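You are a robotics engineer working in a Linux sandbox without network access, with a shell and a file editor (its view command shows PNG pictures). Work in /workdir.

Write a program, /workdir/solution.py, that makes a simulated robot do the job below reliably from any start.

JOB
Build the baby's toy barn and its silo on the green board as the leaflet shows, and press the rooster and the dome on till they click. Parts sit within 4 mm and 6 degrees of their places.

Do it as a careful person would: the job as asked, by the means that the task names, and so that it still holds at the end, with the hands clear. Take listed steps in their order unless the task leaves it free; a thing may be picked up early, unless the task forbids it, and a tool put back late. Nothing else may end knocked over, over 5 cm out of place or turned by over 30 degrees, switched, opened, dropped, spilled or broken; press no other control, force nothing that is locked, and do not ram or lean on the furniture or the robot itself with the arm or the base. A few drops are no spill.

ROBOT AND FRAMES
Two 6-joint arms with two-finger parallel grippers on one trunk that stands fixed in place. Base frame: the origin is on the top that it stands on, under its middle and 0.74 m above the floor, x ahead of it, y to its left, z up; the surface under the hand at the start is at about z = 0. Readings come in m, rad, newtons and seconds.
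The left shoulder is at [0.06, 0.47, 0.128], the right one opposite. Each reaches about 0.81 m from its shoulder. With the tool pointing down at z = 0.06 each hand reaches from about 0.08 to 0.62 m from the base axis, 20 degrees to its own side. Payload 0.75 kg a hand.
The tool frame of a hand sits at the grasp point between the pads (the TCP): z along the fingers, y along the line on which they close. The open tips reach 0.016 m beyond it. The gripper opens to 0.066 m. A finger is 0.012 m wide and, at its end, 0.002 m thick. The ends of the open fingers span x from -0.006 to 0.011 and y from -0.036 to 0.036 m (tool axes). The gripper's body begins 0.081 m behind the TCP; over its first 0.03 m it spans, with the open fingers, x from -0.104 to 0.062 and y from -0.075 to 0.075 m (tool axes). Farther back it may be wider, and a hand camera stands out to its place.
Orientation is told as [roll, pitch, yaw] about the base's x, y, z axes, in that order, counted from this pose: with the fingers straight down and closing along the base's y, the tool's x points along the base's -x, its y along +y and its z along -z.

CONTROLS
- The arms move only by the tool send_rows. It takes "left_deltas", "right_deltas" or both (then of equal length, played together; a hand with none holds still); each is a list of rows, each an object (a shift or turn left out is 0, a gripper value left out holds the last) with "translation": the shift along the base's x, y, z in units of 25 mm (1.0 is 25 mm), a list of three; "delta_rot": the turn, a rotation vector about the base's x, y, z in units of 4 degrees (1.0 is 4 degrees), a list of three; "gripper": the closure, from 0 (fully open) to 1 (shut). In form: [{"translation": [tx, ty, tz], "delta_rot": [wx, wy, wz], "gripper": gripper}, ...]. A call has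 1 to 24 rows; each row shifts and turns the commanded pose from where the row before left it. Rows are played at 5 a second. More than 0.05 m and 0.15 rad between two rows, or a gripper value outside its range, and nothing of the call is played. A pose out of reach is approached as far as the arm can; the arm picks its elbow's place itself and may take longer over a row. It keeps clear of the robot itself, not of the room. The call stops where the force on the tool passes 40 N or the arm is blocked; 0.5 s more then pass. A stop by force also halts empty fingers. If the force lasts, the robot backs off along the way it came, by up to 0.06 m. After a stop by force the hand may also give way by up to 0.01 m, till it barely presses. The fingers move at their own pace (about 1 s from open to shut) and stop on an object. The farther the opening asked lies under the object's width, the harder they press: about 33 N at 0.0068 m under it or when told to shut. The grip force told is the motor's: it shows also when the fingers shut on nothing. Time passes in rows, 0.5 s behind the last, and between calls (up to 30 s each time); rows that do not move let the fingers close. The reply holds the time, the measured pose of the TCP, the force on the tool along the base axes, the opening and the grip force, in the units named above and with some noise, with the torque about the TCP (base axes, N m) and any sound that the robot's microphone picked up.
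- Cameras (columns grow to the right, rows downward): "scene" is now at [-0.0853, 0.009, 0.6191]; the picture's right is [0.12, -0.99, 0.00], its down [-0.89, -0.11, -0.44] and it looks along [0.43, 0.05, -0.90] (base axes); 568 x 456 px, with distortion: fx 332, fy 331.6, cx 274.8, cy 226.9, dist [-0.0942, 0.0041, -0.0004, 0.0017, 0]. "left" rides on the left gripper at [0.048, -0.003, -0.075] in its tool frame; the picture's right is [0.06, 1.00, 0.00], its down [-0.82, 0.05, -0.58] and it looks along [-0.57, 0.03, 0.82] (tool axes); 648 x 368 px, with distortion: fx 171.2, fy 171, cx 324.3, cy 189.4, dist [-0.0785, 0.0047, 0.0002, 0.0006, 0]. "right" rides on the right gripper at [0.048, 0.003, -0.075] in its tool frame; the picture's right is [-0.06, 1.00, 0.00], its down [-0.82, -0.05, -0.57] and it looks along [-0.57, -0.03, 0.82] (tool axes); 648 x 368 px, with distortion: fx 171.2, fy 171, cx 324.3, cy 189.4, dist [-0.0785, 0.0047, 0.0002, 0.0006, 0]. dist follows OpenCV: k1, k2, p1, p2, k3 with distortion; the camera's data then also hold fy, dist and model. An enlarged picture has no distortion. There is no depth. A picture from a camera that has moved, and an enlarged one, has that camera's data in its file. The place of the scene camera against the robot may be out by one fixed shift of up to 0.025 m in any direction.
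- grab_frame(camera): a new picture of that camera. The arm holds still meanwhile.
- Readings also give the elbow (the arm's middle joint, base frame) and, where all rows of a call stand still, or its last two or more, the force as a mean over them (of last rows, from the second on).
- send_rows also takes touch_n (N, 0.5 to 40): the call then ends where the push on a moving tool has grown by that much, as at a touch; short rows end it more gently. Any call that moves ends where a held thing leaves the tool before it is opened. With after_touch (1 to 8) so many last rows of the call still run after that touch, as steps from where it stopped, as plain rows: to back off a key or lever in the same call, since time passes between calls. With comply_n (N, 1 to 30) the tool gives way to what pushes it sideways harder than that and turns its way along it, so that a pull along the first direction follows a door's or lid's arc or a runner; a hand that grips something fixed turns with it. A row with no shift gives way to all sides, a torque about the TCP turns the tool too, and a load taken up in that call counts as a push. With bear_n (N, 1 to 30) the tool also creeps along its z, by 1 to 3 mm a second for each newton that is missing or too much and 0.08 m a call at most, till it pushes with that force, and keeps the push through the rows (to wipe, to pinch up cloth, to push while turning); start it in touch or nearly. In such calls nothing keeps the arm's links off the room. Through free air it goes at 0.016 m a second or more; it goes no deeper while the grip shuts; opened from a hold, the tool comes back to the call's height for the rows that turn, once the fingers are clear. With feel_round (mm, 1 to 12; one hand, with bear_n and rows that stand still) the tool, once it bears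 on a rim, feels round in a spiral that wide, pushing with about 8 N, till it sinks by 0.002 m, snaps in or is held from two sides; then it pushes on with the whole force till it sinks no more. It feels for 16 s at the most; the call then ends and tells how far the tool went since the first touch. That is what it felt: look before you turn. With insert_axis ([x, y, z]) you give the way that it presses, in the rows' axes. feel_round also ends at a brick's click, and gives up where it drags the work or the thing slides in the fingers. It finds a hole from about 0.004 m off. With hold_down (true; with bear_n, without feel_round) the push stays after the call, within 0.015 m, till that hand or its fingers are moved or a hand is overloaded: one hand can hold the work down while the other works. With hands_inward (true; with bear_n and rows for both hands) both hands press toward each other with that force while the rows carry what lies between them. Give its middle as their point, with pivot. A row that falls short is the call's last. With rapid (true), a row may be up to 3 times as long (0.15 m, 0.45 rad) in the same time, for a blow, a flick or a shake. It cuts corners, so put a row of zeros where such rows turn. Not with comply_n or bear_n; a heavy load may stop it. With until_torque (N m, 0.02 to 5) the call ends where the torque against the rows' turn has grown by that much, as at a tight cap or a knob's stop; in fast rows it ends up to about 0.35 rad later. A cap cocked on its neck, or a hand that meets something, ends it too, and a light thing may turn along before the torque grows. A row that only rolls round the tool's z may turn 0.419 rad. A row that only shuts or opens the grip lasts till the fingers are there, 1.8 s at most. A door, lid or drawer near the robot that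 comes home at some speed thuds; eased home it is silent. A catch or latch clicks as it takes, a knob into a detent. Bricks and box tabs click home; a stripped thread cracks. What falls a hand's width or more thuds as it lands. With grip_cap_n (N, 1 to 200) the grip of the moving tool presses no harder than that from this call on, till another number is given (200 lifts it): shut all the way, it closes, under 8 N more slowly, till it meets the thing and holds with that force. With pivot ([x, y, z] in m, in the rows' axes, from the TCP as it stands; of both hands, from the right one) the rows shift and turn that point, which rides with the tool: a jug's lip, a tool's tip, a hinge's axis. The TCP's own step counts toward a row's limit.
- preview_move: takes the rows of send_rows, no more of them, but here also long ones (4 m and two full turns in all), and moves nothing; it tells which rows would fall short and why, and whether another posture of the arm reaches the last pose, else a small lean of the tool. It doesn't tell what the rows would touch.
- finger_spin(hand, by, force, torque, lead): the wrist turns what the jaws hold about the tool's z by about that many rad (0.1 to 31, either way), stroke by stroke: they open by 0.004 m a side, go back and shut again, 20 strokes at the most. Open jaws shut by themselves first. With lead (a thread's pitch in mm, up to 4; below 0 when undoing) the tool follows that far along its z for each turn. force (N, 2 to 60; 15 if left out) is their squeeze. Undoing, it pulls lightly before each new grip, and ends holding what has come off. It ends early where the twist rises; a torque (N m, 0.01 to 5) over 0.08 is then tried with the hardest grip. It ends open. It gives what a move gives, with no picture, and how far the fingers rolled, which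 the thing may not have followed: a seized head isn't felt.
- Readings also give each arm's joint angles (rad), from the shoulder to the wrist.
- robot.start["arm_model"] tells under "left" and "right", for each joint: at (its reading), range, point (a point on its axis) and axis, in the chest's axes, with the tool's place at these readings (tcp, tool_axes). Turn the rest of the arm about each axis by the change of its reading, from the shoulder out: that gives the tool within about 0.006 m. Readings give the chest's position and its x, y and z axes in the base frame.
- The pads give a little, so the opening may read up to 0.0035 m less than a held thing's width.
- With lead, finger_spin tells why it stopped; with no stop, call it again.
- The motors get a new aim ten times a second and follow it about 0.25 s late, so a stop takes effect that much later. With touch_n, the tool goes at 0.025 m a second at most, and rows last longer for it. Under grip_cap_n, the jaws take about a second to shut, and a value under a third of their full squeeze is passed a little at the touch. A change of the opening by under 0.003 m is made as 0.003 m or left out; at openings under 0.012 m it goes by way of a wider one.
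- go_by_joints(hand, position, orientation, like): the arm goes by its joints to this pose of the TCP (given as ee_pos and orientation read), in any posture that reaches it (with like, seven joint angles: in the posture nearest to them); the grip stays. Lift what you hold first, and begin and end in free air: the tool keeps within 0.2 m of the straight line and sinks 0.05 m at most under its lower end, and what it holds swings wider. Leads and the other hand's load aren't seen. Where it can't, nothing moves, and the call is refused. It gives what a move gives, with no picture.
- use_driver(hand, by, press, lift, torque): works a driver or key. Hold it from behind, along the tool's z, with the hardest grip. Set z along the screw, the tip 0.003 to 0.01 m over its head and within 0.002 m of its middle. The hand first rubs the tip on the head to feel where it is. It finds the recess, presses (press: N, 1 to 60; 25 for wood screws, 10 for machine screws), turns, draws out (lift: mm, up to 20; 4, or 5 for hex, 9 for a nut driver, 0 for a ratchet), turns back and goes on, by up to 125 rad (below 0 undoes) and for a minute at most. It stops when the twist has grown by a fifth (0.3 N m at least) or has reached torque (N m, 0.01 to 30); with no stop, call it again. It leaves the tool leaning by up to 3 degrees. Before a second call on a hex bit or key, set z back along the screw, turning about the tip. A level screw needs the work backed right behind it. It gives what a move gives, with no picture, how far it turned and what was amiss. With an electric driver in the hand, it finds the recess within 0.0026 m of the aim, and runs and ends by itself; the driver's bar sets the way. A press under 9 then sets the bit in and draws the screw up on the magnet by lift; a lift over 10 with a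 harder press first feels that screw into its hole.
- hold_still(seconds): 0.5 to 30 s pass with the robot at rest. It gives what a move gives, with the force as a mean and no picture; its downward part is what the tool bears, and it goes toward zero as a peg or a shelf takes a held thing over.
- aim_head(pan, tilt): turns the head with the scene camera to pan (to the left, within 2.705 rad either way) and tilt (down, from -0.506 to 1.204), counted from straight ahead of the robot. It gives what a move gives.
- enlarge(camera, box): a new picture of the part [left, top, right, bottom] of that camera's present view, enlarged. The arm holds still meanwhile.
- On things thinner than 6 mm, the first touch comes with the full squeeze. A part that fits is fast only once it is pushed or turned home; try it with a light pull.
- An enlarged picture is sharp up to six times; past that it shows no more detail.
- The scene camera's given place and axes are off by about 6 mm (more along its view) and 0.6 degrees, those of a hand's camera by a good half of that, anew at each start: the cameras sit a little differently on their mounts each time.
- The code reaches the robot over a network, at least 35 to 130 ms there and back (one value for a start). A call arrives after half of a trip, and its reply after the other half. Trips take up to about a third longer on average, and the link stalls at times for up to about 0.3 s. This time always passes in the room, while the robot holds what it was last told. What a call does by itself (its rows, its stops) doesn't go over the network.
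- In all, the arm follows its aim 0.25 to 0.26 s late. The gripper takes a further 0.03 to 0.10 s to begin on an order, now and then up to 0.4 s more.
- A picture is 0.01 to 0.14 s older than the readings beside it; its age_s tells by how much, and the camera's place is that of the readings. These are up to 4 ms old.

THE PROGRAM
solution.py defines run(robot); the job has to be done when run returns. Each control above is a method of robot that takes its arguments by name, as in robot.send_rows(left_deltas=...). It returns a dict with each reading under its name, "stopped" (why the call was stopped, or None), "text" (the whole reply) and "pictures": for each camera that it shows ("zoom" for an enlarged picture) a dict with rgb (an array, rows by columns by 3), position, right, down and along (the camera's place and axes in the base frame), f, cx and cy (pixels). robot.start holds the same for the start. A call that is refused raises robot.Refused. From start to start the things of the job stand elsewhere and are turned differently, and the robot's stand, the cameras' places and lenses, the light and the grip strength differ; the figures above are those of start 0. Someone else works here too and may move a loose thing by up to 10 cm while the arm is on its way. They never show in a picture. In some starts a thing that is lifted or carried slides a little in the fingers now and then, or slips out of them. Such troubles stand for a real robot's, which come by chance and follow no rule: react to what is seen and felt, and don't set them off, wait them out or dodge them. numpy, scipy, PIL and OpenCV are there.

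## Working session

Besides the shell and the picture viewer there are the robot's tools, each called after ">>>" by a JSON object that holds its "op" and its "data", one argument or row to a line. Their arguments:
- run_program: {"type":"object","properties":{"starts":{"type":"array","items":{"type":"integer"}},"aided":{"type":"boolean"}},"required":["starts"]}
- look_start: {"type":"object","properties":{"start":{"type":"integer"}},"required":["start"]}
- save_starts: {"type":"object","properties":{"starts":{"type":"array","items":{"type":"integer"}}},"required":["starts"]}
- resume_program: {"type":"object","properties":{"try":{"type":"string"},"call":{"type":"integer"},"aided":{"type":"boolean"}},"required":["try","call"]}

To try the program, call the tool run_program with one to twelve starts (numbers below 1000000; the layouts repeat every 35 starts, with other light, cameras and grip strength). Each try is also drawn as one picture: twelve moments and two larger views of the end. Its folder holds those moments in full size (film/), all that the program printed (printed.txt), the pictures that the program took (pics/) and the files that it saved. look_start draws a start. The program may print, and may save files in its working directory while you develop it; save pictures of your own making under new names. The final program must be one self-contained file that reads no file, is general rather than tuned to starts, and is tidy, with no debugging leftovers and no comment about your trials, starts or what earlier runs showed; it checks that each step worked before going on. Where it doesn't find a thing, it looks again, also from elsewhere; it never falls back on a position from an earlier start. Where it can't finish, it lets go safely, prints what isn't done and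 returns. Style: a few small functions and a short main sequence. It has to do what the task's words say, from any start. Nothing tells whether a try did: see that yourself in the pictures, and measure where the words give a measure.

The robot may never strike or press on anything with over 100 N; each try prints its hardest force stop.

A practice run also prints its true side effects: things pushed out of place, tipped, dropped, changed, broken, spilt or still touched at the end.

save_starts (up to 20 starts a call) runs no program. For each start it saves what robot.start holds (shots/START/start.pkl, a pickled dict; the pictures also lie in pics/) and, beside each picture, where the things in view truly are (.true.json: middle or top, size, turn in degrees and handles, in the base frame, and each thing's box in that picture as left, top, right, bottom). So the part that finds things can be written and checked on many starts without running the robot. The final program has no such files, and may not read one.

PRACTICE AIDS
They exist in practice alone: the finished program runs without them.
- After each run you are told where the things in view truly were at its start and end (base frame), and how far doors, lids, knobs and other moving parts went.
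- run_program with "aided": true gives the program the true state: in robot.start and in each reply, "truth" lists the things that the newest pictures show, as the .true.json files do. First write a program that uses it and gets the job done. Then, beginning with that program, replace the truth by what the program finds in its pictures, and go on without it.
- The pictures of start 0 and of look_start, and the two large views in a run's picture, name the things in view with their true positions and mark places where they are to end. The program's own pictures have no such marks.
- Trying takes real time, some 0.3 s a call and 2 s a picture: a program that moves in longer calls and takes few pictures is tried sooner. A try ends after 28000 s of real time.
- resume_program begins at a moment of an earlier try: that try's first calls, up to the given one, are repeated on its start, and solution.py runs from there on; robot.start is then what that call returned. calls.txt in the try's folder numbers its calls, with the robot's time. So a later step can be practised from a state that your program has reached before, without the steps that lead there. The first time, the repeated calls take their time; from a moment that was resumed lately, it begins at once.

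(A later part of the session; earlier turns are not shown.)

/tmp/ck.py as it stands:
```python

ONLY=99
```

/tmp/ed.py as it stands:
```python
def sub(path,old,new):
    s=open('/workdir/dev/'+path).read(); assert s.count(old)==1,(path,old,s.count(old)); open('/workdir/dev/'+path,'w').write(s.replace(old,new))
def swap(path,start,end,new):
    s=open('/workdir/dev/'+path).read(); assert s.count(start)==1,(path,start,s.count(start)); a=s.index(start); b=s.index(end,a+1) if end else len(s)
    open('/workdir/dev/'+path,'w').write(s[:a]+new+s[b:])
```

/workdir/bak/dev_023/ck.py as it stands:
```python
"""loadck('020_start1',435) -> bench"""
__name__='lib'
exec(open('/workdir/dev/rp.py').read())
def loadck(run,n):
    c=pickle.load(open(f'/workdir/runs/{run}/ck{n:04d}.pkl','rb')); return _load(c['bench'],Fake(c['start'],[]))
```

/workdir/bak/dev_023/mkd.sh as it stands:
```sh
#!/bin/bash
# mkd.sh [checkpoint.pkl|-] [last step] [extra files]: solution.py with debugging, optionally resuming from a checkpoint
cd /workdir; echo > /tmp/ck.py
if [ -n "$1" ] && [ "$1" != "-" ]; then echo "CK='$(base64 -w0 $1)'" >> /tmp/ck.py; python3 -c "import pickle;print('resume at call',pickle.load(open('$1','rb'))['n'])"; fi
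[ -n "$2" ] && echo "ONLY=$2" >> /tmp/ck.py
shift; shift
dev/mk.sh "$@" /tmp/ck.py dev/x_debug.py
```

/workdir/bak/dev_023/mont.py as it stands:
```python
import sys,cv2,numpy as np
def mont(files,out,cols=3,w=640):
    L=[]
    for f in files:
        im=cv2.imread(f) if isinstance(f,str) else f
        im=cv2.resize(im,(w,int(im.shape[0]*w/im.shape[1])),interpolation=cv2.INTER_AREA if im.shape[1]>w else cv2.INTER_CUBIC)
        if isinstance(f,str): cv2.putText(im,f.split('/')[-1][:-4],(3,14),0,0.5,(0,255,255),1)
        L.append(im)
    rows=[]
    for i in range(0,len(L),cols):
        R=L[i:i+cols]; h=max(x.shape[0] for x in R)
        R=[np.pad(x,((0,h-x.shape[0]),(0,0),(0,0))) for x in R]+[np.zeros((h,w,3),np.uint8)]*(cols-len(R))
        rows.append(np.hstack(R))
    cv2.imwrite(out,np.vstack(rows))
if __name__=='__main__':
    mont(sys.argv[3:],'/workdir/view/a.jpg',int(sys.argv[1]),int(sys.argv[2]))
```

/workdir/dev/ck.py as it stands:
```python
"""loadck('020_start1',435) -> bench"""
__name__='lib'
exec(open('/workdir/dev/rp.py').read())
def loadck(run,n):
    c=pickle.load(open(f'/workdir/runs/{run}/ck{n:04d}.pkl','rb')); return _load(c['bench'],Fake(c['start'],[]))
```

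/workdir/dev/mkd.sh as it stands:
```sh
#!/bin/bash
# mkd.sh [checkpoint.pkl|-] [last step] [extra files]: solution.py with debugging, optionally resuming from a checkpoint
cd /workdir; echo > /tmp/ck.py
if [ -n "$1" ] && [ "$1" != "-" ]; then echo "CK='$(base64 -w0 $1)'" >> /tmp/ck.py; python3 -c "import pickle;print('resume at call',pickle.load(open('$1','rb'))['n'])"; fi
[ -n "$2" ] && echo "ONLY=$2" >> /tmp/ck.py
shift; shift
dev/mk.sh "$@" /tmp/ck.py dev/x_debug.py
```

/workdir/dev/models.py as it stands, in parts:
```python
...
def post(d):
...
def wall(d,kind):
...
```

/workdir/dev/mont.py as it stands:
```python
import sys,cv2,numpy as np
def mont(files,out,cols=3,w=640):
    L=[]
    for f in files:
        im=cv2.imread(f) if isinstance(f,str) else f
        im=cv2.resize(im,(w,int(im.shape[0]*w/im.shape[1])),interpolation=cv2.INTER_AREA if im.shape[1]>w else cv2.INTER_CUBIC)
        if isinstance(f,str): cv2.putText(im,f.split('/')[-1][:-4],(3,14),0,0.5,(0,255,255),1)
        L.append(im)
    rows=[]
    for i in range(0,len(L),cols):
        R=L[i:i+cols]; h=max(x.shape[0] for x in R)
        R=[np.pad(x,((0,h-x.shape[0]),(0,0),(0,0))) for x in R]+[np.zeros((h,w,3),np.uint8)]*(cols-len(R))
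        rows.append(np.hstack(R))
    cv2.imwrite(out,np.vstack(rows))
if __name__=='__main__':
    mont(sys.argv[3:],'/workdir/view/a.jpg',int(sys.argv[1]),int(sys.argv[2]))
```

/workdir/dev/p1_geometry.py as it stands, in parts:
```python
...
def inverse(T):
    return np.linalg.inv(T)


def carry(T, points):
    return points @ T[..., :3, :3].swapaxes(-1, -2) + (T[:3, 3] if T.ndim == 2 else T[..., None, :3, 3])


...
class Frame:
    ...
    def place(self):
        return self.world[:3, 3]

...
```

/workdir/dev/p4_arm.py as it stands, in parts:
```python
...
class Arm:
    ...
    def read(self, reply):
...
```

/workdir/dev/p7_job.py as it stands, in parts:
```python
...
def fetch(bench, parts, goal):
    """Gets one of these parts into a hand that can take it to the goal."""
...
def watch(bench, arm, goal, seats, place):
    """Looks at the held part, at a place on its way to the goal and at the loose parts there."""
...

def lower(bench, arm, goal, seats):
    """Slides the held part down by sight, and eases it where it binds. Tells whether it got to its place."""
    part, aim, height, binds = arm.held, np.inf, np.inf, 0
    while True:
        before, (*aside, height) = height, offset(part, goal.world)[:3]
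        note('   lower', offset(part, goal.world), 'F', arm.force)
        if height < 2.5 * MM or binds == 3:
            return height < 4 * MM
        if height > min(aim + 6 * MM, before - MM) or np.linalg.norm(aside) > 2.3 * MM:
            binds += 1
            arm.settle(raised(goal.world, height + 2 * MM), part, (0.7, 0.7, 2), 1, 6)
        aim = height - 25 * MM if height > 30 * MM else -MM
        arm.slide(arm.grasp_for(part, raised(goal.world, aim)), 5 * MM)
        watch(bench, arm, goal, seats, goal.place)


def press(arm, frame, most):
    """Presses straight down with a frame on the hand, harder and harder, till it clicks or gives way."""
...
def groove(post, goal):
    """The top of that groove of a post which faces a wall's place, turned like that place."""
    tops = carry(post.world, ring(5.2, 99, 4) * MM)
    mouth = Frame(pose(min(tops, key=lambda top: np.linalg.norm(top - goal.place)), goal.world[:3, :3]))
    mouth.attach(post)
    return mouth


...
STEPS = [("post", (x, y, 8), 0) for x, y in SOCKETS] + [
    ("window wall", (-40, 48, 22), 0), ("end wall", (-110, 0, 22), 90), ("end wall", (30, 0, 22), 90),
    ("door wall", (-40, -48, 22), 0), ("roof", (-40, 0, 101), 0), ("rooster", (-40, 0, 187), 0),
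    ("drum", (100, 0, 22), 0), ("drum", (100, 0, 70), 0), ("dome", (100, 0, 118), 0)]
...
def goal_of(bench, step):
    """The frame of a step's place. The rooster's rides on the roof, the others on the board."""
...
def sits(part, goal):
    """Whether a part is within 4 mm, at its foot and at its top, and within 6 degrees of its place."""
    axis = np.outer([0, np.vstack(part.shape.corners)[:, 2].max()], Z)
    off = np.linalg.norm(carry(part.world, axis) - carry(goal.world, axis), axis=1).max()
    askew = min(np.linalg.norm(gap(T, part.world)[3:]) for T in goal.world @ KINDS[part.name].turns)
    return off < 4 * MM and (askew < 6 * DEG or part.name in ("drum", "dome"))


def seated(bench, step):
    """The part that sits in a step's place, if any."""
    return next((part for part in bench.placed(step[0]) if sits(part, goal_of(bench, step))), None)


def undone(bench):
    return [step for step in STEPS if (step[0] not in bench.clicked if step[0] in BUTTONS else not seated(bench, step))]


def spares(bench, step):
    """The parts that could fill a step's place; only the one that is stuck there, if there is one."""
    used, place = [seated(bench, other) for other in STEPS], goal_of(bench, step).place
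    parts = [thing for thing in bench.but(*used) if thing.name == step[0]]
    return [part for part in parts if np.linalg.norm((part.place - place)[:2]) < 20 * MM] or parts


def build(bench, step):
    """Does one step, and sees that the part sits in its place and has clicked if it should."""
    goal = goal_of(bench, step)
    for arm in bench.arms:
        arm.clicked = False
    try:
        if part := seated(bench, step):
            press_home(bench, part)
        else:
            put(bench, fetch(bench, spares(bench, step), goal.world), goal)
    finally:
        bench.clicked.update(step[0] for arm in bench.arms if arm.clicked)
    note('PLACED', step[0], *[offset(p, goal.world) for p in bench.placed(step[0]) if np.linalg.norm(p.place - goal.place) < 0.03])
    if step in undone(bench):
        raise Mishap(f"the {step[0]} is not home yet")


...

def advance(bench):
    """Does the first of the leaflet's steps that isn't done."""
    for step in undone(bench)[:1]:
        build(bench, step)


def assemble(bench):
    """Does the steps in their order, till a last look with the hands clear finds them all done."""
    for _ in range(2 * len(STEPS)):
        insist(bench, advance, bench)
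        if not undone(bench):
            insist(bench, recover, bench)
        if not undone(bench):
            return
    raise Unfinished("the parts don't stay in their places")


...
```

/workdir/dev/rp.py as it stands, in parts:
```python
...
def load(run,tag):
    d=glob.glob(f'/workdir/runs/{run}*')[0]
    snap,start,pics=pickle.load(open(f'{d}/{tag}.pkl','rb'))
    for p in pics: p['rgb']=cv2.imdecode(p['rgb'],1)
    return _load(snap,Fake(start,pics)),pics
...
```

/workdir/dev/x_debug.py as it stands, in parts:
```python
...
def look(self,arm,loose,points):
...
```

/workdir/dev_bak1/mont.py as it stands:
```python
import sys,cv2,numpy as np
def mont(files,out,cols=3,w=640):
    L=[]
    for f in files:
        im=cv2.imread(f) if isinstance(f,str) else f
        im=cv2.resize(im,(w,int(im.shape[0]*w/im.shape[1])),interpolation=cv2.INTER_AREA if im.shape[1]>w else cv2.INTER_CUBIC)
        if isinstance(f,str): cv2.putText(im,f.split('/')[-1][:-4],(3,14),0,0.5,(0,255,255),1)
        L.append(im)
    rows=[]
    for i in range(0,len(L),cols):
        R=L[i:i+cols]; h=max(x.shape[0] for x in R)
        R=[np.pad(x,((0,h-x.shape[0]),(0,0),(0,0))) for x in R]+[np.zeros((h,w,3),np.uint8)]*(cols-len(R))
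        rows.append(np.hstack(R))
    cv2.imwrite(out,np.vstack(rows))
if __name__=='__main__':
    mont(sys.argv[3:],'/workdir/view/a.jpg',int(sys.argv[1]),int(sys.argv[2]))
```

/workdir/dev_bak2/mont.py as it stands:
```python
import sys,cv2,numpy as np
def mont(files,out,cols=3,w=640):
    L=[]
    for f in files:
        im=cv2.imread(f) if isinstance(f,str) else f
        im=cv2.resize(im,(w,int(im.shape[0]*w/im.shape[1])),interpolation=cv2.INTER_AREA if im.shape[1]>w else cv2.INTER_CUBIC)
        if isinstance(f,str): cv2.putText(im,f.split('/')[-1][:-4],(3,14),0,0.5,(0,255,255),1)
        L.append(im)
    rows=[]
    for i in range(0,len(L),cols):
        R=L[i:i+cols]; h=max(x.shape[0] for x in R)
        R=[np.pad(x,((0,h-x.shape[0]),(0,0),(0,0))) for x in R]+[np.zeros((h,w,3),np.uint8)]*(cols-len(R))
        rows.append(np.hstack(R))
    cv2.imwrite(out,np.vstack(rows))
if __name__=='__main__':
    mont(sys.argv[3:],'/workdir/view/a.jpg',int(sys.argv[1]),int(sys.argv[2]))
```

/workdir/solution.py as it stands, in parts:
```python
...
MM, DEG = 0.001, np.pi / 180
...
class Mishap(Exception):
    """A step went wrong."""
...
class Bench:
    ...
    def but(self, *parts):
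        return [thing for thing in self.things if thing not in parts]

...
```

```bash
cd /workdir; for r in 55 73; do echo "--- $r"; grep -B5 -A7 "STOPPED" runs/026_start$r/log.txt | cut -c1-210; done; for r in 65 57; do echo "--- $r"; grep -B14 -A22 "dome is not home" runs/026_start$r/log.txt | grep -v settle | cut -c1-110; done
```

```text
--- 55
==== STEP 12 drum call 610 t811
LEG drum right cost 0.7 spot False axis [-0.6  0.  -0.8] [ 6.1  0.  38.2]
L132 c614 t823 r hand[-0.5 -0.4 0.3 0. -0. -0. ] drum[-0.5 0.7 0.9 0.1 0.1 -0.2]0.82/168,0.80/119
L133 c617 t825 r hand[-0.2 0.9 -0.8 0.1 -0.  0. ] drum[-0.1 0.  0.2 -0.1 0. -0.1]0.82/166,0.88/141
     settle 0 z-0.9
  STOPPED c620 t832.1 stopped in row 8 (right hand): the held thing left the tool; the commanded pose is now the measured one | left_ee_pos: [0.251, 0.4697, 0.3305] left_contact_force: [0.9, -0.4, 1.3] left_wid
Mishap: the right arm was stopped: stopped in row 8 (right hand): the held thing left the tool; the commanded pose is now the measured one
==== RECOVER call 620 t832
S134 c629 drum True [ 158.1 -325.    -0.1] yaw -2.2 up 1.00 pics 1 None
==== STEP 12 drum call 631 t842
LEG drum right cost 0.7 spot False axis [ 0.3 -0.5 -0.8] [-1.   1.8 41.1]
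L135 c634 t846 r hand[0. -0.8 -0.2 0.1 -0.2 -0.1] drum[0.2 0.6 0.7 -0.2 0.4 1.1]0.00/0,0.91/163
L136 c637 t848 r hand[-0.1 -0.2 0.2 -0.1 0.1 0.2] drum[0.  0.1 -0.1 -0.  0. -0.2]0.00/0,0.89/162
--- 73
==== STEP 9 roof call 455 t555
LEG roof right cost 1.1 spot False axis [ 0.   0.7 -0.7] [-0.  -4.3 82.2]
L102 c459 t566 r hand[2.9 -1.7 5.  0.4 0.4 -0.4] roof[-0.4 0.2 0.8 -0. -0.1 0. ]0.88/464,0.93/295
L103 c462 t568 r hand[0.  0.1 -0.1 0.1 0.1 0. ] roof[-0.2 0.  0.1 -0.  0.1 -0. ]0.89/457,0.92/260
     settle 0 z-0.9
  STOPPED c465 t574.6 stopped in row 8 (right hand): the held thing left the tool; the commanded pose is now the measured one | left_ee_pos: [0.2515, 0.4676, 0.3321] left_contact_force: [-0.3, 0.1, 0.6] left_wi
Mishap: the right arm was stopped: stopped in row 8 (right hand): the held thing left the tool; the commanded pose is now the measured one
==== RECOVER call 465 t575
S104 c477 roof True [ 341.1 -171.8    0.9] yaw 20.7 up 1.00 pics 1 None
==== STEP 9 roof call 479 t587
LEG roof right cost 1.1 spot False axis [ 0.   0.7 -0.7] [-0.  -7.6 78.5]
L105 c482 t591 r hand[-0.7 0. -0.1 0.3 0.1 0.1] roof[-0.3 0.2 0.5 -0. -0.  0. ]0.87/464,0.86/274
L106 c485 t593 r hand[0.1 -0.2 -0.1 -0.1 -0.  0. ] roof[-0.1 0.2 -0.  0.1 0.  0. ]0.89/461,0.91/257
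     settle 0 y0.7
L107 c490 t599 r hand[0.2 0.  0.2 -0.  0. -0. ] roof[-0.1 -0.3 0.2 0.1 0.1 0.2]0.86/421,0.89/235
  STOPPED c491 t601.0 stopped in row 4 (right hand): the held thing left the tool; the commanded pose is now the measured one | left_ee_pos: [0.2514, 0.4676, 0.3326] left_contact_force: [-0.7, -0.1, -0.5] left_
Mishap: the right arm was stopped: stopped in row 4 (right hand): the held thing left the tool; the commanded pose is now the measured one
==== RECOVER call 491 t601
S108 c503 roof True [ 342.2 -166.7    0.8] yaw 18.8 up 1.00 pics 1 None
L109 c508 t616 l hand[0. -0.3 -0.4 0. -0.1 -0.1] board[-0.1 0. -0.1 -0.  0.  0. ]0.95/386,0.91/243
L110 c511 t619 l hand[-0.4 0.8 -0. -0.2 -0.2 0. ] board[-0. -0. 0. 0. 0. -0.]0.92/386,0.79/283
L111 c514 t622 l hand[-0.6 -1.  0.7 0.3 -0.2 0.5] board[0.1 -0. -0.1 -0.  0. -0. ]0.95/338,0.87/184
L112 c517 t627 l hand[-0.5 0.3 -0.1 -0.1 -0.1 -0.4] board[-0. -0.  0.1 0. -0.  0. ]0.90/386,0.91/235
--- 65
L159 c746 t972 l hand[0.2 0.5 0.7 0.1 -0. -0. ] obs[-0.5 0.9 0.4 0. -0.1 0.1] board[0.2 0.1 -0.1 0.  0.  0.1]1
   at [-0.4 -0.1  4.  -0.   0.2 -0. ] F [ 1.4 -0.9  0.9]
   miss 1 [-0.5 -0.   0.  -0.2 -0.2 -0. ]
L160 c750 t975 l hand[-0. -0.1 0.1 0.  0.  0.1] obs[-0.3 0.3 0.2 -0. -0.  0. ] board[0.1 -0. -0. -0.  0.  0. ]
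   sunk [-0.4  0.2 -9.4 -0.5 -1.1 -0. ] F [-3.6  4.1 -1.5]
   lower [-0.4  0.2  2.6 -0.5 -1.1 -0. ] F [-3.6  4.1 -1.5]
L161 c754 t977 l hand[0. -0. -0. -0.  0. -0.1] obs[-0.2 0.1 0.2 0. -0.  0. ] board[0.1 -0.  0.  0.  0. -0. ]1.
   lower [-0.6  0.2  1.9 -0.1  0.1 -0.1] F [ 4.1 -4.   2.5]
   push 3 [ 0.7 -0.6 -0.2 -0.1 -0.2  0. ] F [-4.   2.2  5.3]
   push 6 [ 0.7 -0.6 -0.2 -0.1 -0.2  0. ] F [-3.7  1.   8.6]
   push 9 [ 0.7 -0.6 -0.4 -0.1 -0.2 -0. ] F [-1.  -0.7 14. ]
   push 12 [ 0.5 -0.7 -5.1 -0.5 -0.8 -0.8] F [-0.1 -1.  15.4]
L162 c764 t987 l hand[0.2 -0.1 -0.2 0.  0.1 -0. ] obs[-0.2 0.8 -0.1 -0.  0.  0. ] board[-0.1 -0.  0. -0.  0.  
PLACED dome [-0.5  0.2  1.8 -0.3  0.3 -0.1]
Mishap: the dome is not home yet
==== RECOVER call 764 t987
==== STEP 13 dome call 772 t1001
L163 c776 t1008 l hand[0.2 0.5 0.6 -0. -0.  0. ] board[0.1 -0. -0. -0. -0. -0. ]0.94/208,0.93/147 dome[-0.1 -0
L164 c779 t1011 l hand[-0.3 0.  0.1 0.1 0. -0.1] board[-0.1 -0.  0.2 0.  0. -0. ]0.97/208,0.87/135 dome[0.  0.
   push 3 [ 0.1 -0.7  2.6  0.3 -0.2 -0. ] F [-1.4  2.2  6.7]
   push 6 [ 0.3 -0.6  2.8  0.2 -0.2  0. ] F [ 2.6 -4.6 18. ]
   push 9 [-0.1 -1.3  3.2  0.3 -0.   0. ] F [-3.2  2.  13.5]
   push 12 [-0.  -1.3  3.2  0.3 -0.   0. ] F [ 1.5 -3.1 20. ]
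   push 15 [ 0.1 -1.5  3.4  0.4  0.1  0.2] F [-1.3  1.3 18.7]
  SOUND c788 heard: snap
   push 18 [ 0.  -0.9  4.2  0.6 -0.   0.3] F [-4.1  3.6 19.3]
L165 c792 t1024 l hand[0.3 -0.5 0.  0.1 -0.1 0. ] board[0.1 0.  0. -0.  0.  0.1]1.00/16,0.88/86 dome[0.1 0.2 -
PLACED dome [-0.3 -0.3  0.8 -0.8  0.3 79.9]
==== RECOVER call 792 t1024
Done: the barn and its silo stand, and the rooster and the dome have clicked.
--- 57
L158 c763 t967 r hand[-0.1 -0.1 -0.3 -0.1 -0.1 0. ] obs[-0. -0.3 0.2 -0. -0.  0.1] board[-0. -0. -0. -0. -0. 0
   sunk [ 0.2 -0.7 -6.   1.   2.8 -0. ] F [-0.6  0.4  1.9]
   lower [ 0.2 -0.7  6.   1.   2.8 -0. ] F [-0.6  0.4  1.9]
L159 c767 t970 r hand[0. -0.  0.2 -0.1 0.1 0.1] obs[-0.2 -0.4 0. -0. -0.  0. ] board[0.1 -0. -0. -0.  0.  0. ]
   lower [ 0.2 -0.6  1.6 -0.6  0.5 -0. ] F [0.6 4.8 6.2]
   push 3 [ 0.1  0.  -0.3  0.1 -0.2  0.5] F [-0.3  1.7 12.5]
   push 6 [-0.1 -0.2 -0.5  0.  -0.2  0.5] F [-0.8  0.5 12.4]
   push 9 [-0.2 -0.1 -1.1 -0.  -0.1  0.5] F [ 0.   1.9 17. ]
   push 12 [-0.3 -0.  -1.2 -0.  -0.1  0.6] F [-1.  -1.6 13.9]
   push 15 [-0.2 -0.1 -1.4 -0.1 -0.1  0.6] F [-0.6 -1.2 16.8]
   push 18 [-0.1  0.2 -2.8  0.2  0.   0.6] F [-0.4  1.5 15.7]
   push 21 [-0.2  0.  -5.9  0.2  0.   0.6] F [-0.4  0.4 15.1]
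L160 c780 t983 r hand[-0.  0.  0.2 0.1 -0. -0. ] obs[0.2 -0.5 -0.2 0.  0.  0.1] board[0.2 0. -0. -0. -0.  0. ]
PLACED dome [ 0.2 -0.   1.6  0.4  0.4 -0. ]
Mishap: the dome is not home yet
==== RECOVER call 780 t983
==== STEP 13 dome call 788 t998
L161 c791 t1002 r hand[-0.4 1.2 -0.1 -0.  0.1 0.1] board[-0.2 0.2 0.2 0.1 0.  0.1]0.71/258,0.94/121 dome[0.1 -
L162 c794 t1005 r hand[0.2 0. -0. -0.  0.  0. ] board[0. -0.1 0.1 -0. -0. -0. ]0.69/255,0.95/115 dome[-0. -0. 
   push 3 [-0.9 -0.8  2.3  0.2 -0.2  0. ] F [ 0.  -0.3  1.8]
   push 6 [-0.6 -0.6  3.2  0.2 -0.2  0. ] F [-1.1 -0.3  9.3]
   push 9 [-0.6 -0.4  3.2  0.  -0.2  0. ] F [-1.2 -2.8 12.6]
   push 12 [-0.4 -0.2  3.3  0.  -0.2  0. ] F [-2.3 -5.3 12.4]
   push 15 [-0.3 -0.2  3.4  0.  -0.2  0. ] F [-1.8 -3.9 17.1]
   push 18 [-0.2 -0.3  3.6  0.  -0.2  0. ] F [-2.  -4.6 16.4]
   push 21 [-0.1  0.1  3.8  0.  -0.2  0. ] F [-1.8 -3.7 18.8]
  SOUND c803 heard: snap
   push 24 [-0.1  0.2  4.6  0.  -0.2 -0.1] F [-1.9 -5.1 24.6]
L163 c807 t1019 r hand[0. -0.1 0.3 -0.1 0.1 0. ] board[-0. -0.  0.1 -0. -0. -0. ]0.93/55,0.87/62 dome[-0.2 0.2
PLACED dome [ -0.   -0.2   0.8   0.4   0.3 -60. ]
==== RECOVER call 807 t1019
Done: the barn and its silo stand, and the rooster and the dome have clicked.
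```

```bash
cd /workdir; cat dev/raw.py; python3 dev/raw.py 026_start68 3 640 L100:0 L100:1 L100:2 L102:0 L102:1 L102:2 L109:0 L109:1 L109:2
```

```text
"""raw.py RUN COLS W L099:2 L100:0,1 ... -> view/a.jpg, the saved pictures as they are"""
import sys,glob,pickle,cv2
sys.path.insert(0,'/workdir/dev')
from mont import mont
d=glob.glob(f'/workdir/runs/{sys.argv[1]}*')[0]; ims=[]
for a in sys.argv[4:]:
    tag,_,k=a.partition(':'); pics=pickle.load(open(f'{d}/{tag}.pkl','rb'))[2]
    for i in map(int,k.split(',')) if k else range(len(pics)):
        im=cv2.imdecode(pics[i]["rgb"],1)[...,::-1].copy(); cv2.putText(im,f'{tag}:{i}',(3,22),0,.8,(0,255,255),2); ims.append(im)
mont(ims,'/workdir/view/a.jpg',int(sys.argv[2]),int(sys.argv[3]))
```

View /workdir/view/a.jpg

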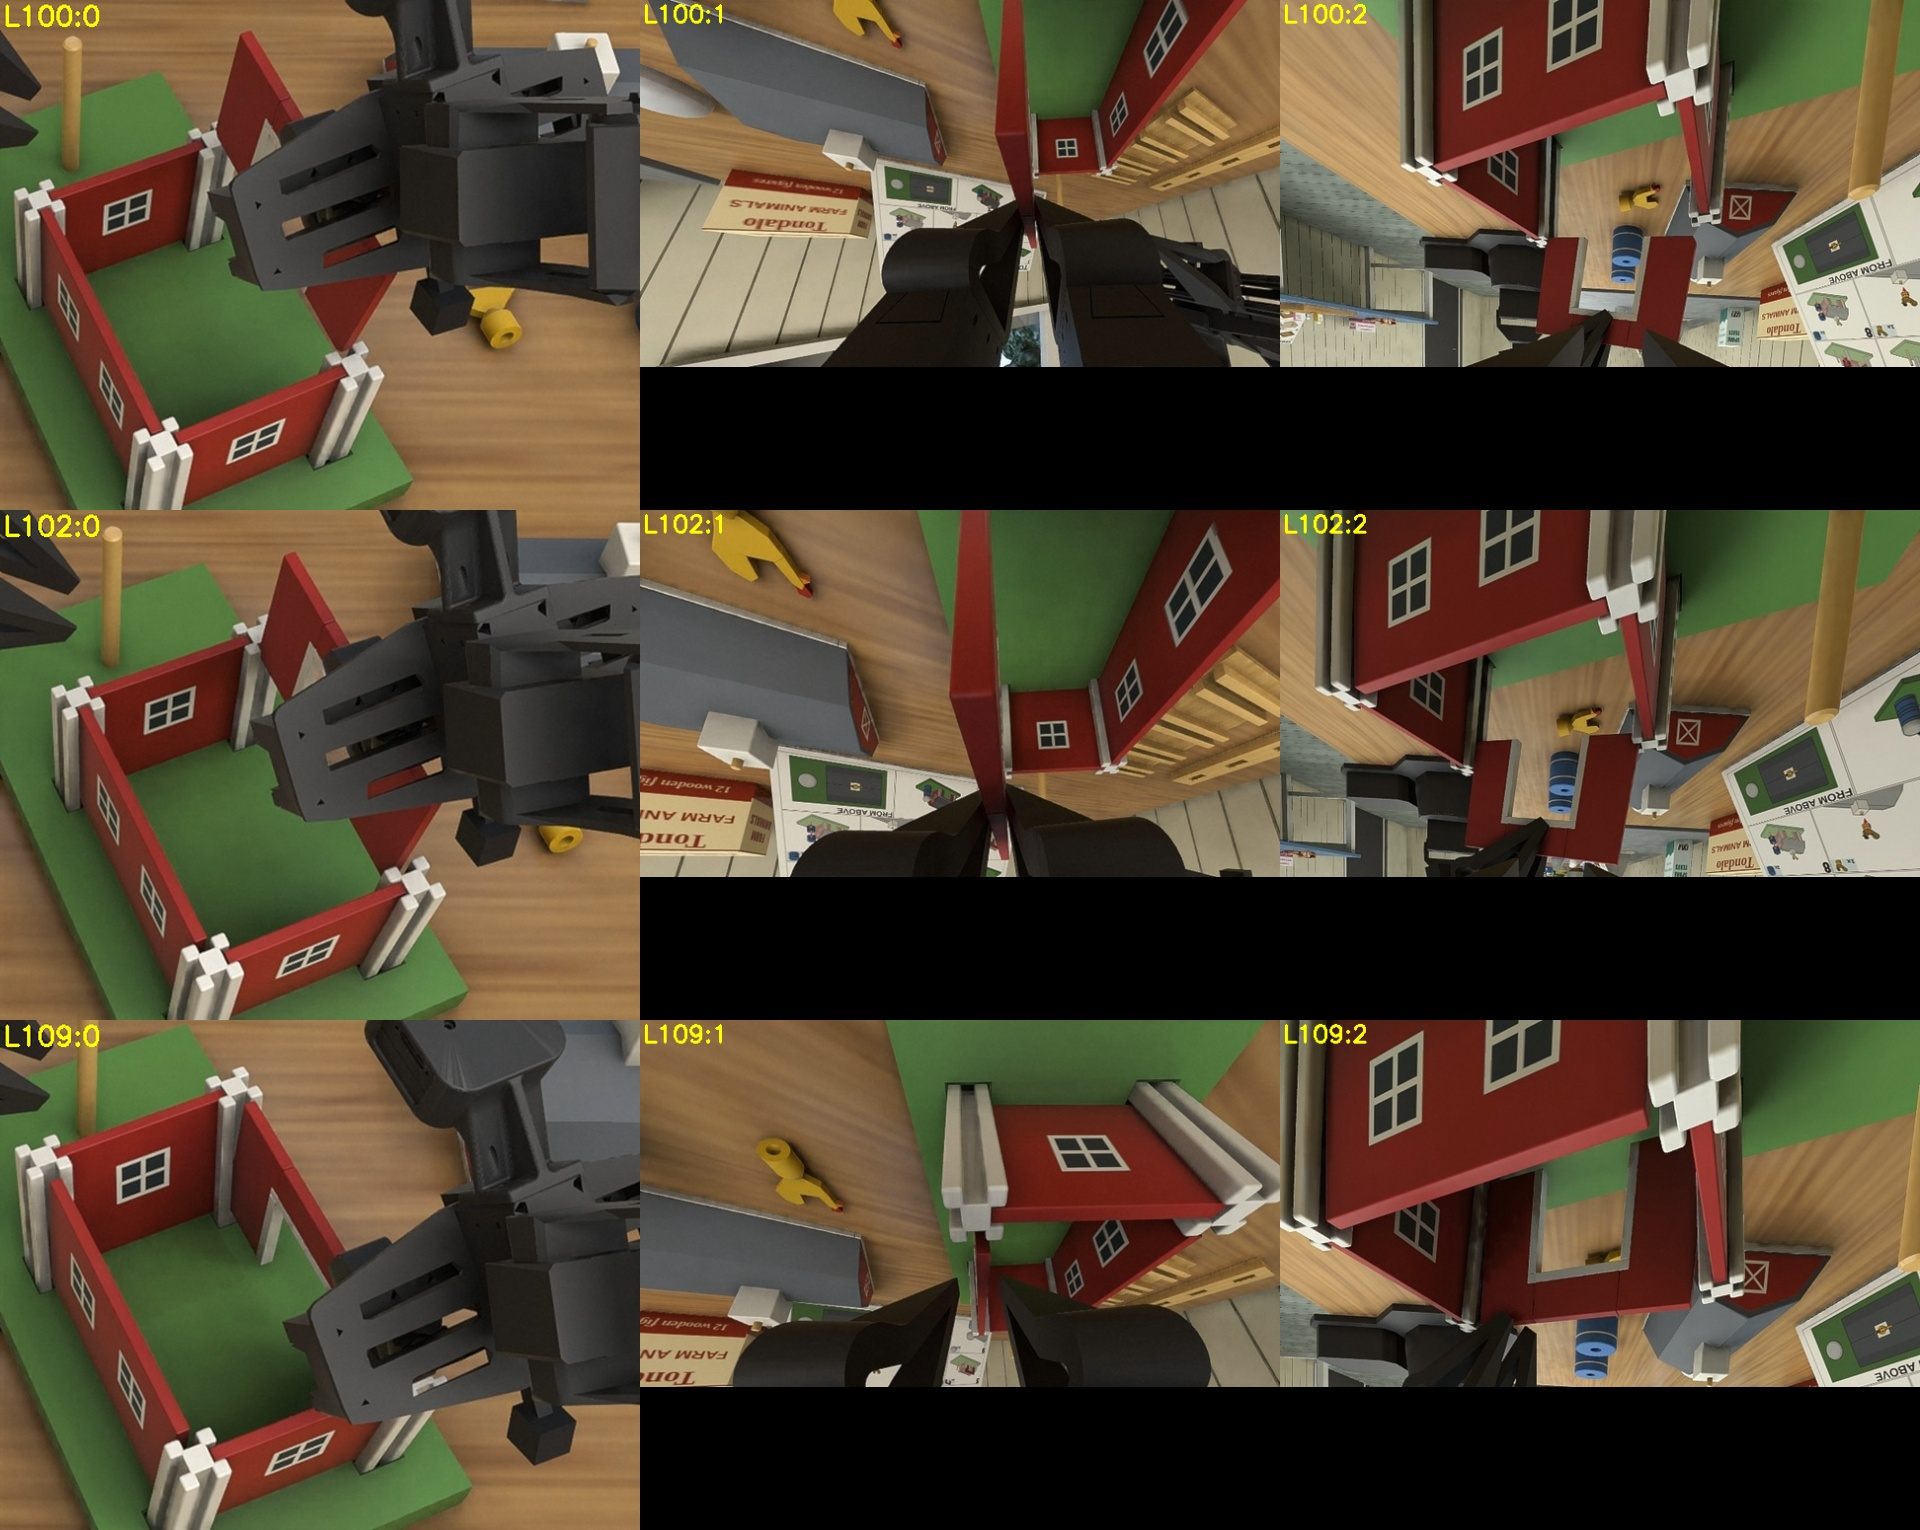

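```bash
cd /workdir; cat > /tmp/s2.py <<'E'
import re,glob
rows=[]
for f in sorted(glob.glob('/workdir/runs/02[56]_*/log.txt')):
    step='';prev=''
    for line in open(f):
        if line.startswith('===='): step=line[5:].split(' call')[0]
        if line.startswith('   miss'): prev=line
        if line.startswith('   sunk') and 'wall' in step:
            v=[float(x) for x in re.findall(r'-?\d+\.\d*',line)]; m=[float(x) for x in re.findall(r'-?\d+\.\d*',prev)]
            rows.append((int(prev.split()[1]),v[2],f[14:25],step,v[:2],v[6:],m[:3]))
for k in (2,1):
    r=sorted([x for x in rows if x[0]==k],key=lambda x:-x[1]); print('entries left',k,len(r),[x[1] for x in r][:40])
    for x in r[:9]: print('  ',x)
E
python3 /tmp/s2.py
cat > /tmp/s3.py <<'E'
exec(open('/workdir/dev/ck.py').read())
import re
for f in sorted(glob.glob('/workdir/runs/026_*/log.txt')):
    step='';lines=open(f).read().split('\n'); run=f.split('/')[3]; out=''
    for i,line in enumerate(lines):
        if line.startswith('===='):
            step=line[5:].split(' call')[0]
            if out: print(run,out,flush=True); out=''
        if line.startswith('L') and 'wall' in step and line.count('post')==2 and lines[i+1].startswith(('   lower','   sunk')):
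            b,pics=load(run,line[:4]); arm,fs,cs,points=b.args; b.look(arm,dict(zip(fs,cs)),points); w=arm.held; half=np.vstack(w.shape.corners)[:,0].max(); g=[]
            for p in fs[-2:]:
                c=min(carry(w.world,np.outer([half,-half],X)),key=lambda c:np.linalg.norm(c-p.place)); l=carry(inverse(p.world),c)*1000
                g.append(abs(l[:2]).max()-5.2)
            out=(out or step[5:12])+' z%2.0f:%.1f,%.1f'%(w.place[2]*1000-22,*g)
E
python3 /tmp/s3.py
```

```text
entries left 2 93 [-2.3, -2.5, -2.9, -3.9, -4.3, -4.3, -4.4, -4.5, -4.6, -4.6, -4.6, -4.7, -4.8, -4.8, -4.8, -4.8, -4.9, -5.0, -5.1, -5.2, -5.2, -5.4, -5.5, -5.5, -6.1, -6.1, -6.3, -6.4, -6.4, -6.5, -6.5, -6.5, -6.5, -6.6, -6.6, -6.7, -6.7, -6.7, -6.8, -6.9]
   (2, -2.3, '026_start57', 'STEP 5 window wall', [-0.5, 0.4], [0.4, -0.6, 1.6], [0.1, -0.1, 0.1])
   (2, -2.5, '026_start68', 'STEP 8 door wall', [-0.1, -0.1], [-0.7, -3.8, 0.9], [-0.8, -0.0, -0.9])
   (2, -2.9, '025_start49', 'STEP 6 end wall', [-0.5, -0.8], [-0.8, -0.8, 2.2], [-0.3, -0.1, 0.5])
   (2, -3.9, '026_start73', 'STEP 6 end wall', [0.1, 0.3], [-2.1, 0.9, 0.4], [-0.7, 0.2, -1.9])
   (2, -4.3, '025_start50', 'STEP 8 door wall', [-0.9, 0.5], [-0.6, 2.4, 0.4], [-0.2, 0.3, -0.3])
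   (2, -4.3, '026_start68', 'STEP 5 window wall', [0.3, -0.0], [0.5, -1.2, 3.6], [0.7, -0.1, -1.5])
   (2, -4.4, '026_start67', 'STEP 7 end wall', [-1.1, -0.4], [-0.3, 0.5, 1.4], [-0.4, 0.1, -1.3])
   (2, -4.5, '025_start52', 'STEP 6 end wall', [0.5, -0.3], [-0.7, 1.9, 0.1], [0.3, 0.0, -0.9])
   (2, -4.6, '025_start49', 'STEP 5 window wall', [-0.1, 0.2], [-3.1, -2.9, 0.0], [-0.5, -0.2, 0.7])
entries left 1 92 [-4.9, -5.0, -5.1, -5.2, -5.3, -5.4, -5.6, -5.7, -5.7, -5.7, -5.7, -5.8, -5.8, -5.9, -6.0, -6.1, -6.1, -6.1, -6.2, -6.2, -6.4, -6.5, -6.5, -6.6, -6.6, -6.7, -6.8, -6.8, -6.9, -6.9, -6.9, -6.9, -7.0, -7.0, -7.1, -7.1, -7.1, -7.3, -7.3, -7.3]
   (1, -4.9, '025_start40', 'STEP 5 window wall', [-1.4, 0.1], [-0.4, 0.8, 1.3], [-0.8, 0.1, 0.2])
   (1, -5.0, '025_start47', 'STEP 7 end wall', [0.7, 0.9], [0.0, -3.2, 2.9], [0.1, 0.1, 1.4])
   (1, -5.1, '026_start67', 'STEP 8 door wall', [-0.3, -0.3], [-1.1, 1.2, 5.1], [0.5, -0.0, 2.9])
   (1, -5.2, '025_start52', 'STEP 5 window wall', [0.8, 0.5], [-2.2, 2.5, -0.3], [0.3, -0.0, -0.7])
   (1, -5.3, '025_start69', 'STEP 7 end wall', [-0.4, 0.7], [0.4, 2.3, -0.3], [0.0, 0.1, -0.3])
   (1, -5.4, '026_start58', 'STEP 6 end wall', [0.6, 0.2], [-0.3, 0.2, 1.5], [0.1, 0.1, 0.7])
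   (1, -5.6, '026_start73', 'STEP 6 end wall', [1.4, 0.4], [-1.1, -0.3, 1.9], [0.1, -0.1, 0.4])
   (1, -5.7, '025_start52', 'STEP 6 end wall', [0.9, -0.5], [0.7, 1.5, 0.6], [0.2, -0.2, 0.7])
   (1, -5.7, '025_start65', 'STEP 6 end wall', [-0.9, -0.3], [-0.3, 0.8, 1.2], [-0.1, -0.1, -0.1])
026_start54 5 windo z84:1.5,0.1 z69:1.6,4.0 z42:-0.3,4.7 z18:-0.4,4.8 z-0:1.2,-0.3
026_start54 6 end w z85:1.8,0.3 z72:1.5,1.0 z39:2.7,-1.9 z15:0.6,0.1 z-0:-0.6,1.3
026_start54 7 end w z80:0.8,0.8 z72:1.0,1.1 z41:2.8,-1.1 z18:1.9,-0.6 z-0:0.1,1.2
026_start54 8 door  z84:2.9,-0.9 z69:2.7,0.8 z41:-0.2,1.1 z16:-0.1,0.9 z-1:-0.2,1.0
026_start55 5 windo z86:2.9,0.1 z70:2.8,0.7 z40:-0.0,1.8 z16:0.6,1.1 z-1:0.2,1.5
026_start55 6 end w z83:2.2,-0.3 z71:1.8,-0.1 z42:2.4,-0.2 z18:1.3,-0.0 z-0:2.4,-0.9
026_start55 7 end w z83:2.3,-0.4 z72:2.0,0.9 z40:1.0,0.4 z14:1.2,0.4 z 2:2.2,-0.7
026_start55 8 door  z85:2.4,-0.8 z71:0.8,4.1 z41:1.4,-0.3 z16:0.9,0.2 z-1:1.0,0.2
026_start57 5 windo z90:3.1,-1.3 z83:2.0,-0.5 z74:1.0,1.3 z44:0.0,0.8 z19:-0.2,1.2 z 0:0.7,0.3
026_start57 6 end w z84:1.7,0.0 z73:2.0,1.0 z41:0.2,0.6 z16:0.9,-0.2 z 0:0.3,0.5
026_start57 7 end w z86:1.7,0.1 z73:1.6,1.3 z42:0.2,0.5 z17:-0.8,1.7 z-0:1.0,0.1
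026_start57 8 door  z87:2.4,-0.7 z72:2.0,0.9 z41:0.1,0.8 z17:0.1,1.0 z-2:0.6,0.5
026_start58 5 windo z87:5.1,-1.9 z74:0.8,1.6 z46:-0.2,0.8 z22:0.4,0.1 z 1:-0.6,1.5
026_start58 6 end w z84:3.1,-1.2 z73:3.1,0.7 z43:0.4,1.4 z17:0.5,1.0 z 1:0.0,1.6
026_start58 7 end w z85:5.9,-1.0 z72:2.7,0.8 z44:0.6,0.8 z19:-0.2,2.1 z 1:1.2,0.4
026_start58 8 door  z86:2.4,-1.3 z73:0.8,1.5 z43:1.1,-0.1 z19:1.5,-0.4 z 0:1.3,-0.1
026_start61 5 windo z85:1.6,-0.7 z70:1.2,1.4 z40:0.3,-0.0 z14:0.2,0.5 z 0:1.8,-0.6
026_start61 6 end w z83:1.8,-0.3 z71:1.3,1.6 z43:0.4,0.7 z18:0.8,0.9 z 0:-0.1,1.2
026_start61 7 end w z83:5.5,-0.5 z71:2.4,1.0 z39:0.3,0.9 z15:-1.3,2.5 z-1:0.1,1.1
026_start61 8 door  z83:2.2,-0.9 z67:1.6,1.1 z38:1.4,-0.0 z14:-0.1,0.9 z-0:0.4,0.5
026_start62 5 windo z85:4.8,-0.5 z73:4.6,0.4 z42:0.5,0.2 z17:0.3,0.4 z 0:0.2,0.5
026_start62 6 end w z85:2.8,-1.7 z74:1.9,0.7 z41:1.2,-0.3 z17:0.8,0.2 z 1:0.4,0.6
026_start62 7 end w z83:2.3,-0.8 z72:2.5,0.8 z42:0.2,0.8 z17:0.6,0.4 z-0:2.1,-0.9
026_start62 8 door  z85:5.0,-1.4 z73:4.7,1.2 z42:1.1,0.2 z17:0.5,0.5 z-0:0.3,0.6
026_start63 5 windo z84:5.2,-0.9 z70:0.9,1.3 z41:1.6,-0.1 z15:0.4,0.5 z-0:1.1,-0.1
026_start63 6 end w z83:2.3,-0.9 z71:2.4,1.0 z41:0.8,0.3 z15:1.2,-0.1 z-0:0.8,0.5
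026_start63 7 end w z83:1.8,-0.5 z69:2.0,1.4 z40:0.3,0.6 z16:-0.1,1.3 z 0:1.3,-0.0
026_start63 8 door  z85:2.5,-1.7 z71:0.8,0.7 z43:1.5,-0.1 z18:1.3,-0.1 z 0:0.7,0.0
026_start65 5 windo z83:1.7,0.1 z69:1.5,0.9 z39:-0.1,1.1 z13:-0.1,0.9 z-0:0.4,0.4
026_start65 6 end w z84:2.6,-0.7 z72:2.1,1.0 z42:0.4,0.8 z17:2.4,-1.5 z 0:1.7,-0.8
026_start65 7 end w z82:2.3,-0.5 z68:2.2,0.4 z42:-0.2,1.7 z16:0.3,1.1 z-1:1.6,-0.2
026_start65 8 door  z78:1.4,-0.6 z69:1.1,0.7 z42:0.4,0.3 z14:1.0,-0.1 z 3:1.2,-0.3 z-1:1.0,-0.1
026_start67 5 windo z88:2.7,-1.0 z70:1.8,1.9 z42:-0.2,1.3 z18:0.2,0.8 z-1:0.7,0.3
026_start67 6 end w z86:2.2,-0.7 z74:1.3,1.2 z43:0.2,0.6 z19:1.0,-0.1 z-0:-1.0,2.3
026_start67 7 end w z86:1.8,0.3 z73:1.1,1.7 z43:-0.2,1.3 z18:-0.6,1.9 z-0:0.7,0.5
026_start67 8 door  z84:3.2,-1.1 z70:3.1,0.6 z40:-0.1,1.0 z15:-0.3,1.4 z-1:-0.2,1.1
026_start68 5 windo z88:3.1,-1.2 z68:2.3,0.6 z43:1.3,-0.0 z15:0.3,0.7 z 0:-0.0,1.2
026_start68 6 end w z82:2.1,-0.6 z72:1.4,0.6 z39:0.6,0.3 z12:1.8,-0.9 z 0:1.0,-0.1
026_start68 7 end w z80:1.5,-0.1 z70:1.5,0.1 z39:0.9,0.4 z13:-0.5,1.7 z-1:0.9,0.3
026_start68 8 door  z90:2.6,-0.9 z71:5.8,0.9 z46:4.5,0.4 z25:4.3,0.6 z 9:5.0,-1.0 z 8:4.7,0.8 z 7:4.7,0.7 z 6:4.9,0.6
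026_start70 5 windo z84:2.3,-1.0 z72:1.8,0.8 z42:0.4,0.7 z17:1.0,0.2 z 0:0.9,0.3
026_start70 6 end w z85:1.2,0.2 z73:0.8,1.6 z42:1.2,-0.0 z18:0.9,0.2 z 0:2.0,-0.9
026_start70 7 end w z84:2.0,-1.2 z72:0.3,1.7 z42:1.6,0.2 z18:0.5,0.4 z-0:1.7,-0.7
026_start70 8 door  z84:1.3,0.4 z69:2.1,0.8 z36:0.1,1.1 z12:0.1,1.0 z-0:0.2,1.0
026_start73 5 windo z86:2.3,-0.8 z72:0.8,1.3 z42:1.5,-0.2 z18:2.0,-0.0 z-1:1.4,0.0
026_start73 6 end w z87:2.7,-0.4 z73:2.2,1.8 z42:0.6,0.8 z16:-0.8,2.3 z-1:1.5,-0.0
026_start73 7 end w z84:2.5,-0.7 z73:2.3,1.3 z43:0.9,0.1 z19:0.3,0.9 z 0:0.3,0.9
026_start73 8 door  z87:2.4,-0.9 z70:1.9,0.6 z40:1.7,-0.4 z14:1.5,-0.3 z-0:1.1,0.1
```

```bash
cd /workdir; cat > /tmp/e3.py <<'E'
exec(open('/tmp/ed.py').read())
sub('p7_job.py','''def lower(bench, arm, goal, seats):''','''def off_groove(wall, post):
    """Whether a wall's lower corner has come half way down a post outside its groove."""
    ends = np.outer([1, -1], np.vstack(wall.shape.corners)[:, 0].max() * X)
    x, y, z = min(carry(inverse(post.world) @ wall.world, ends), key=lambda end: np.linalg.norm(end[:2]))
    return z < 66 * MM and max(abs(x), abs(y)) > 8.9 * MM


def lower(bench, arm, goal, seats):''')
sub('p7_job.py','''        watch(bench, arm, goal, seats, goal.place)
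''','''        watch(bench, arm, goal, seats, goal.place)
        if any(seat.name == "post" and off_groove(part, seat) for seat in seats):
            raise Mishap(f"the {part.name} has missed a groove")
''')
sub('p7_job.py','''    """Whether a part is within 4 mm, at its foot and at its top, and within 6 degrees of its place."""
    axis = np.outer([0, np.vstack(part.shape.corners)[:, 2].max()], Z)''','''    """Whether a part is within 4 mm, at its foot and at its middle, and within 6 degrees of its place."""
    axis = np.outer([0, np.vstack(part.shape.corners)[:, 2].max() / 2], Z)''')
swap('p7_job.py','def spares(bench, step):','def build(','''def spares(bench, step, within=np.inf):
    """The parts that could fill a step's place, this near to it as seen from above."""
    used, place = [seated(bench, other) for other in STEPS], goal_of(bench, step).place
    return [thing for thing in bench.but(*used)
            if thing.name == step[0] and np.linalg.norm((thing.place - place)[:2]) < within]


''')
sub('p7_job.py',"fetch(bench, spares(bench, step), goal.world)","fetch(bench, spares(bench, step, 20 * MM) or spares(bench, step), goal.world)")
swap('p7_job.py','def advance(bench):','def assemble','''def advance(bench):
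    """Does the first step that isn't done. A wall that is stuck comes before it, since it pushes the rest aside."""
    stuck = [step for step in undone(bench) if "wall" in step[0] and spares(bench, step, 20 * MM)]
    for step in stuck[-1:] or undone(bench)[:1]:
        build(bench, step)


''')
E
python3 /tmp/e3.py; dev/mkd.sh runs/026_start68/ck0526.pkl 8; cp solution.py /tmp/sol_a.py
```

```text
resume at call 526
2055 solution.py
```

>>> {"op": "resume_program", "data": {
  "try": "026_start68",
  "call": 526,
  "aided": true
}}

```text
start 68: the program ran to its end; ended at 1230 s after 463 calls; force stops 0; side effects: none; picture: runs/027_start68/film.png
truly, at the start (base frame, m): barn board middle [0.275, -0.053, 0.065], turned 24.0 degrees; window wall middle [0.395, 0.174, 0.05], turned -90.0 degrees; end wall middle [0.345, 0.174, 0.05], turned -90.0 degrees; end wall middle [0.295, 0.173, 0.05], turned -90.0 degrees; door wall middle [0.245, 0.173, 0.05], turned -90.0 degrees; corner post middle [0.212, 0.363, 0.055], turned -91.0 degrees; corner post middle [0.268, 0.363, 0.055], turned -91.0 degrees; corner post middle [0.324, 0.362, 0.055], turned -91.0 degrees; corner post middle [0.38, 0.361, 0.055], turned -91.0 degrees; barn roof middle [0.399, -0.301, 0.049], turned -90.0 degrees; silo drum middle [0.271, -0.466, 0.024], turned -17.0 degrees; silo drum middle [0.274, -0.353, 0.024], turned -64.0 degrees; rooster vane middle [0.286, -0.247, 0.006], turned 104.0 degrees; silo dome middle [0.441, -0.498, 0.017], turned -73.0 degrees; slotted stand middle [0.32, 0.173, 0.011], turned -90.0 degrees; post holder middle [0.296, 0.362, 0.01], turned -91.0 degrees
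truly, at the end (base frame, m): barn board middle [0.274, -0.057, 0.065], turned 24.0 degrees; window wall middle [0.218, -0.029, 0.064], turned -156.0 degrees; end wall middle [0.174, -0.102, 0.064], turned 114.0 degrees; end wall middle [0.301, -0.044, 0.064], turned -65.0 degrees; door wall middle [0.258, -0.117, 0.064], turned -155.0 degrees; corner post middle [0.321, -0.088, 0.058], turned -66.0 degrees; corner post middle [0.281, 0.0, 0.058], turned 114.0 degrees; corner post middle [0.193, -0.146, 0.058], turned 23.0 degrees; corner post middle [0.154, -0.058, 0.058], turned -66.0 degrees; barn roof middle [0.399, -0.301, 0.049], turned -90.0 degrees; silo drum middle [0.271, -0.466, 0.024], turned -17.0 degrees; silo drum middle [0.274, -0.353, 0.024], turned -64.0 degrees; rooster vane middle [0.286, -0.247, 0.006], turned 104.0 degrees; silo dome middle [0.441, -0.498, 0.017], turned -73.0 degrees; post holder middle [0.289, 0.363, 0.01], turned -91.0 degrees; slotted stand middle [0.317, 0.174, 0.011], turned -90.0 degrees
Mishap: the end wall is not home yet
Mishap: the end wall is not where it was
Stopped: enough
Not done: roof, rooster, drum, drum, dome
```

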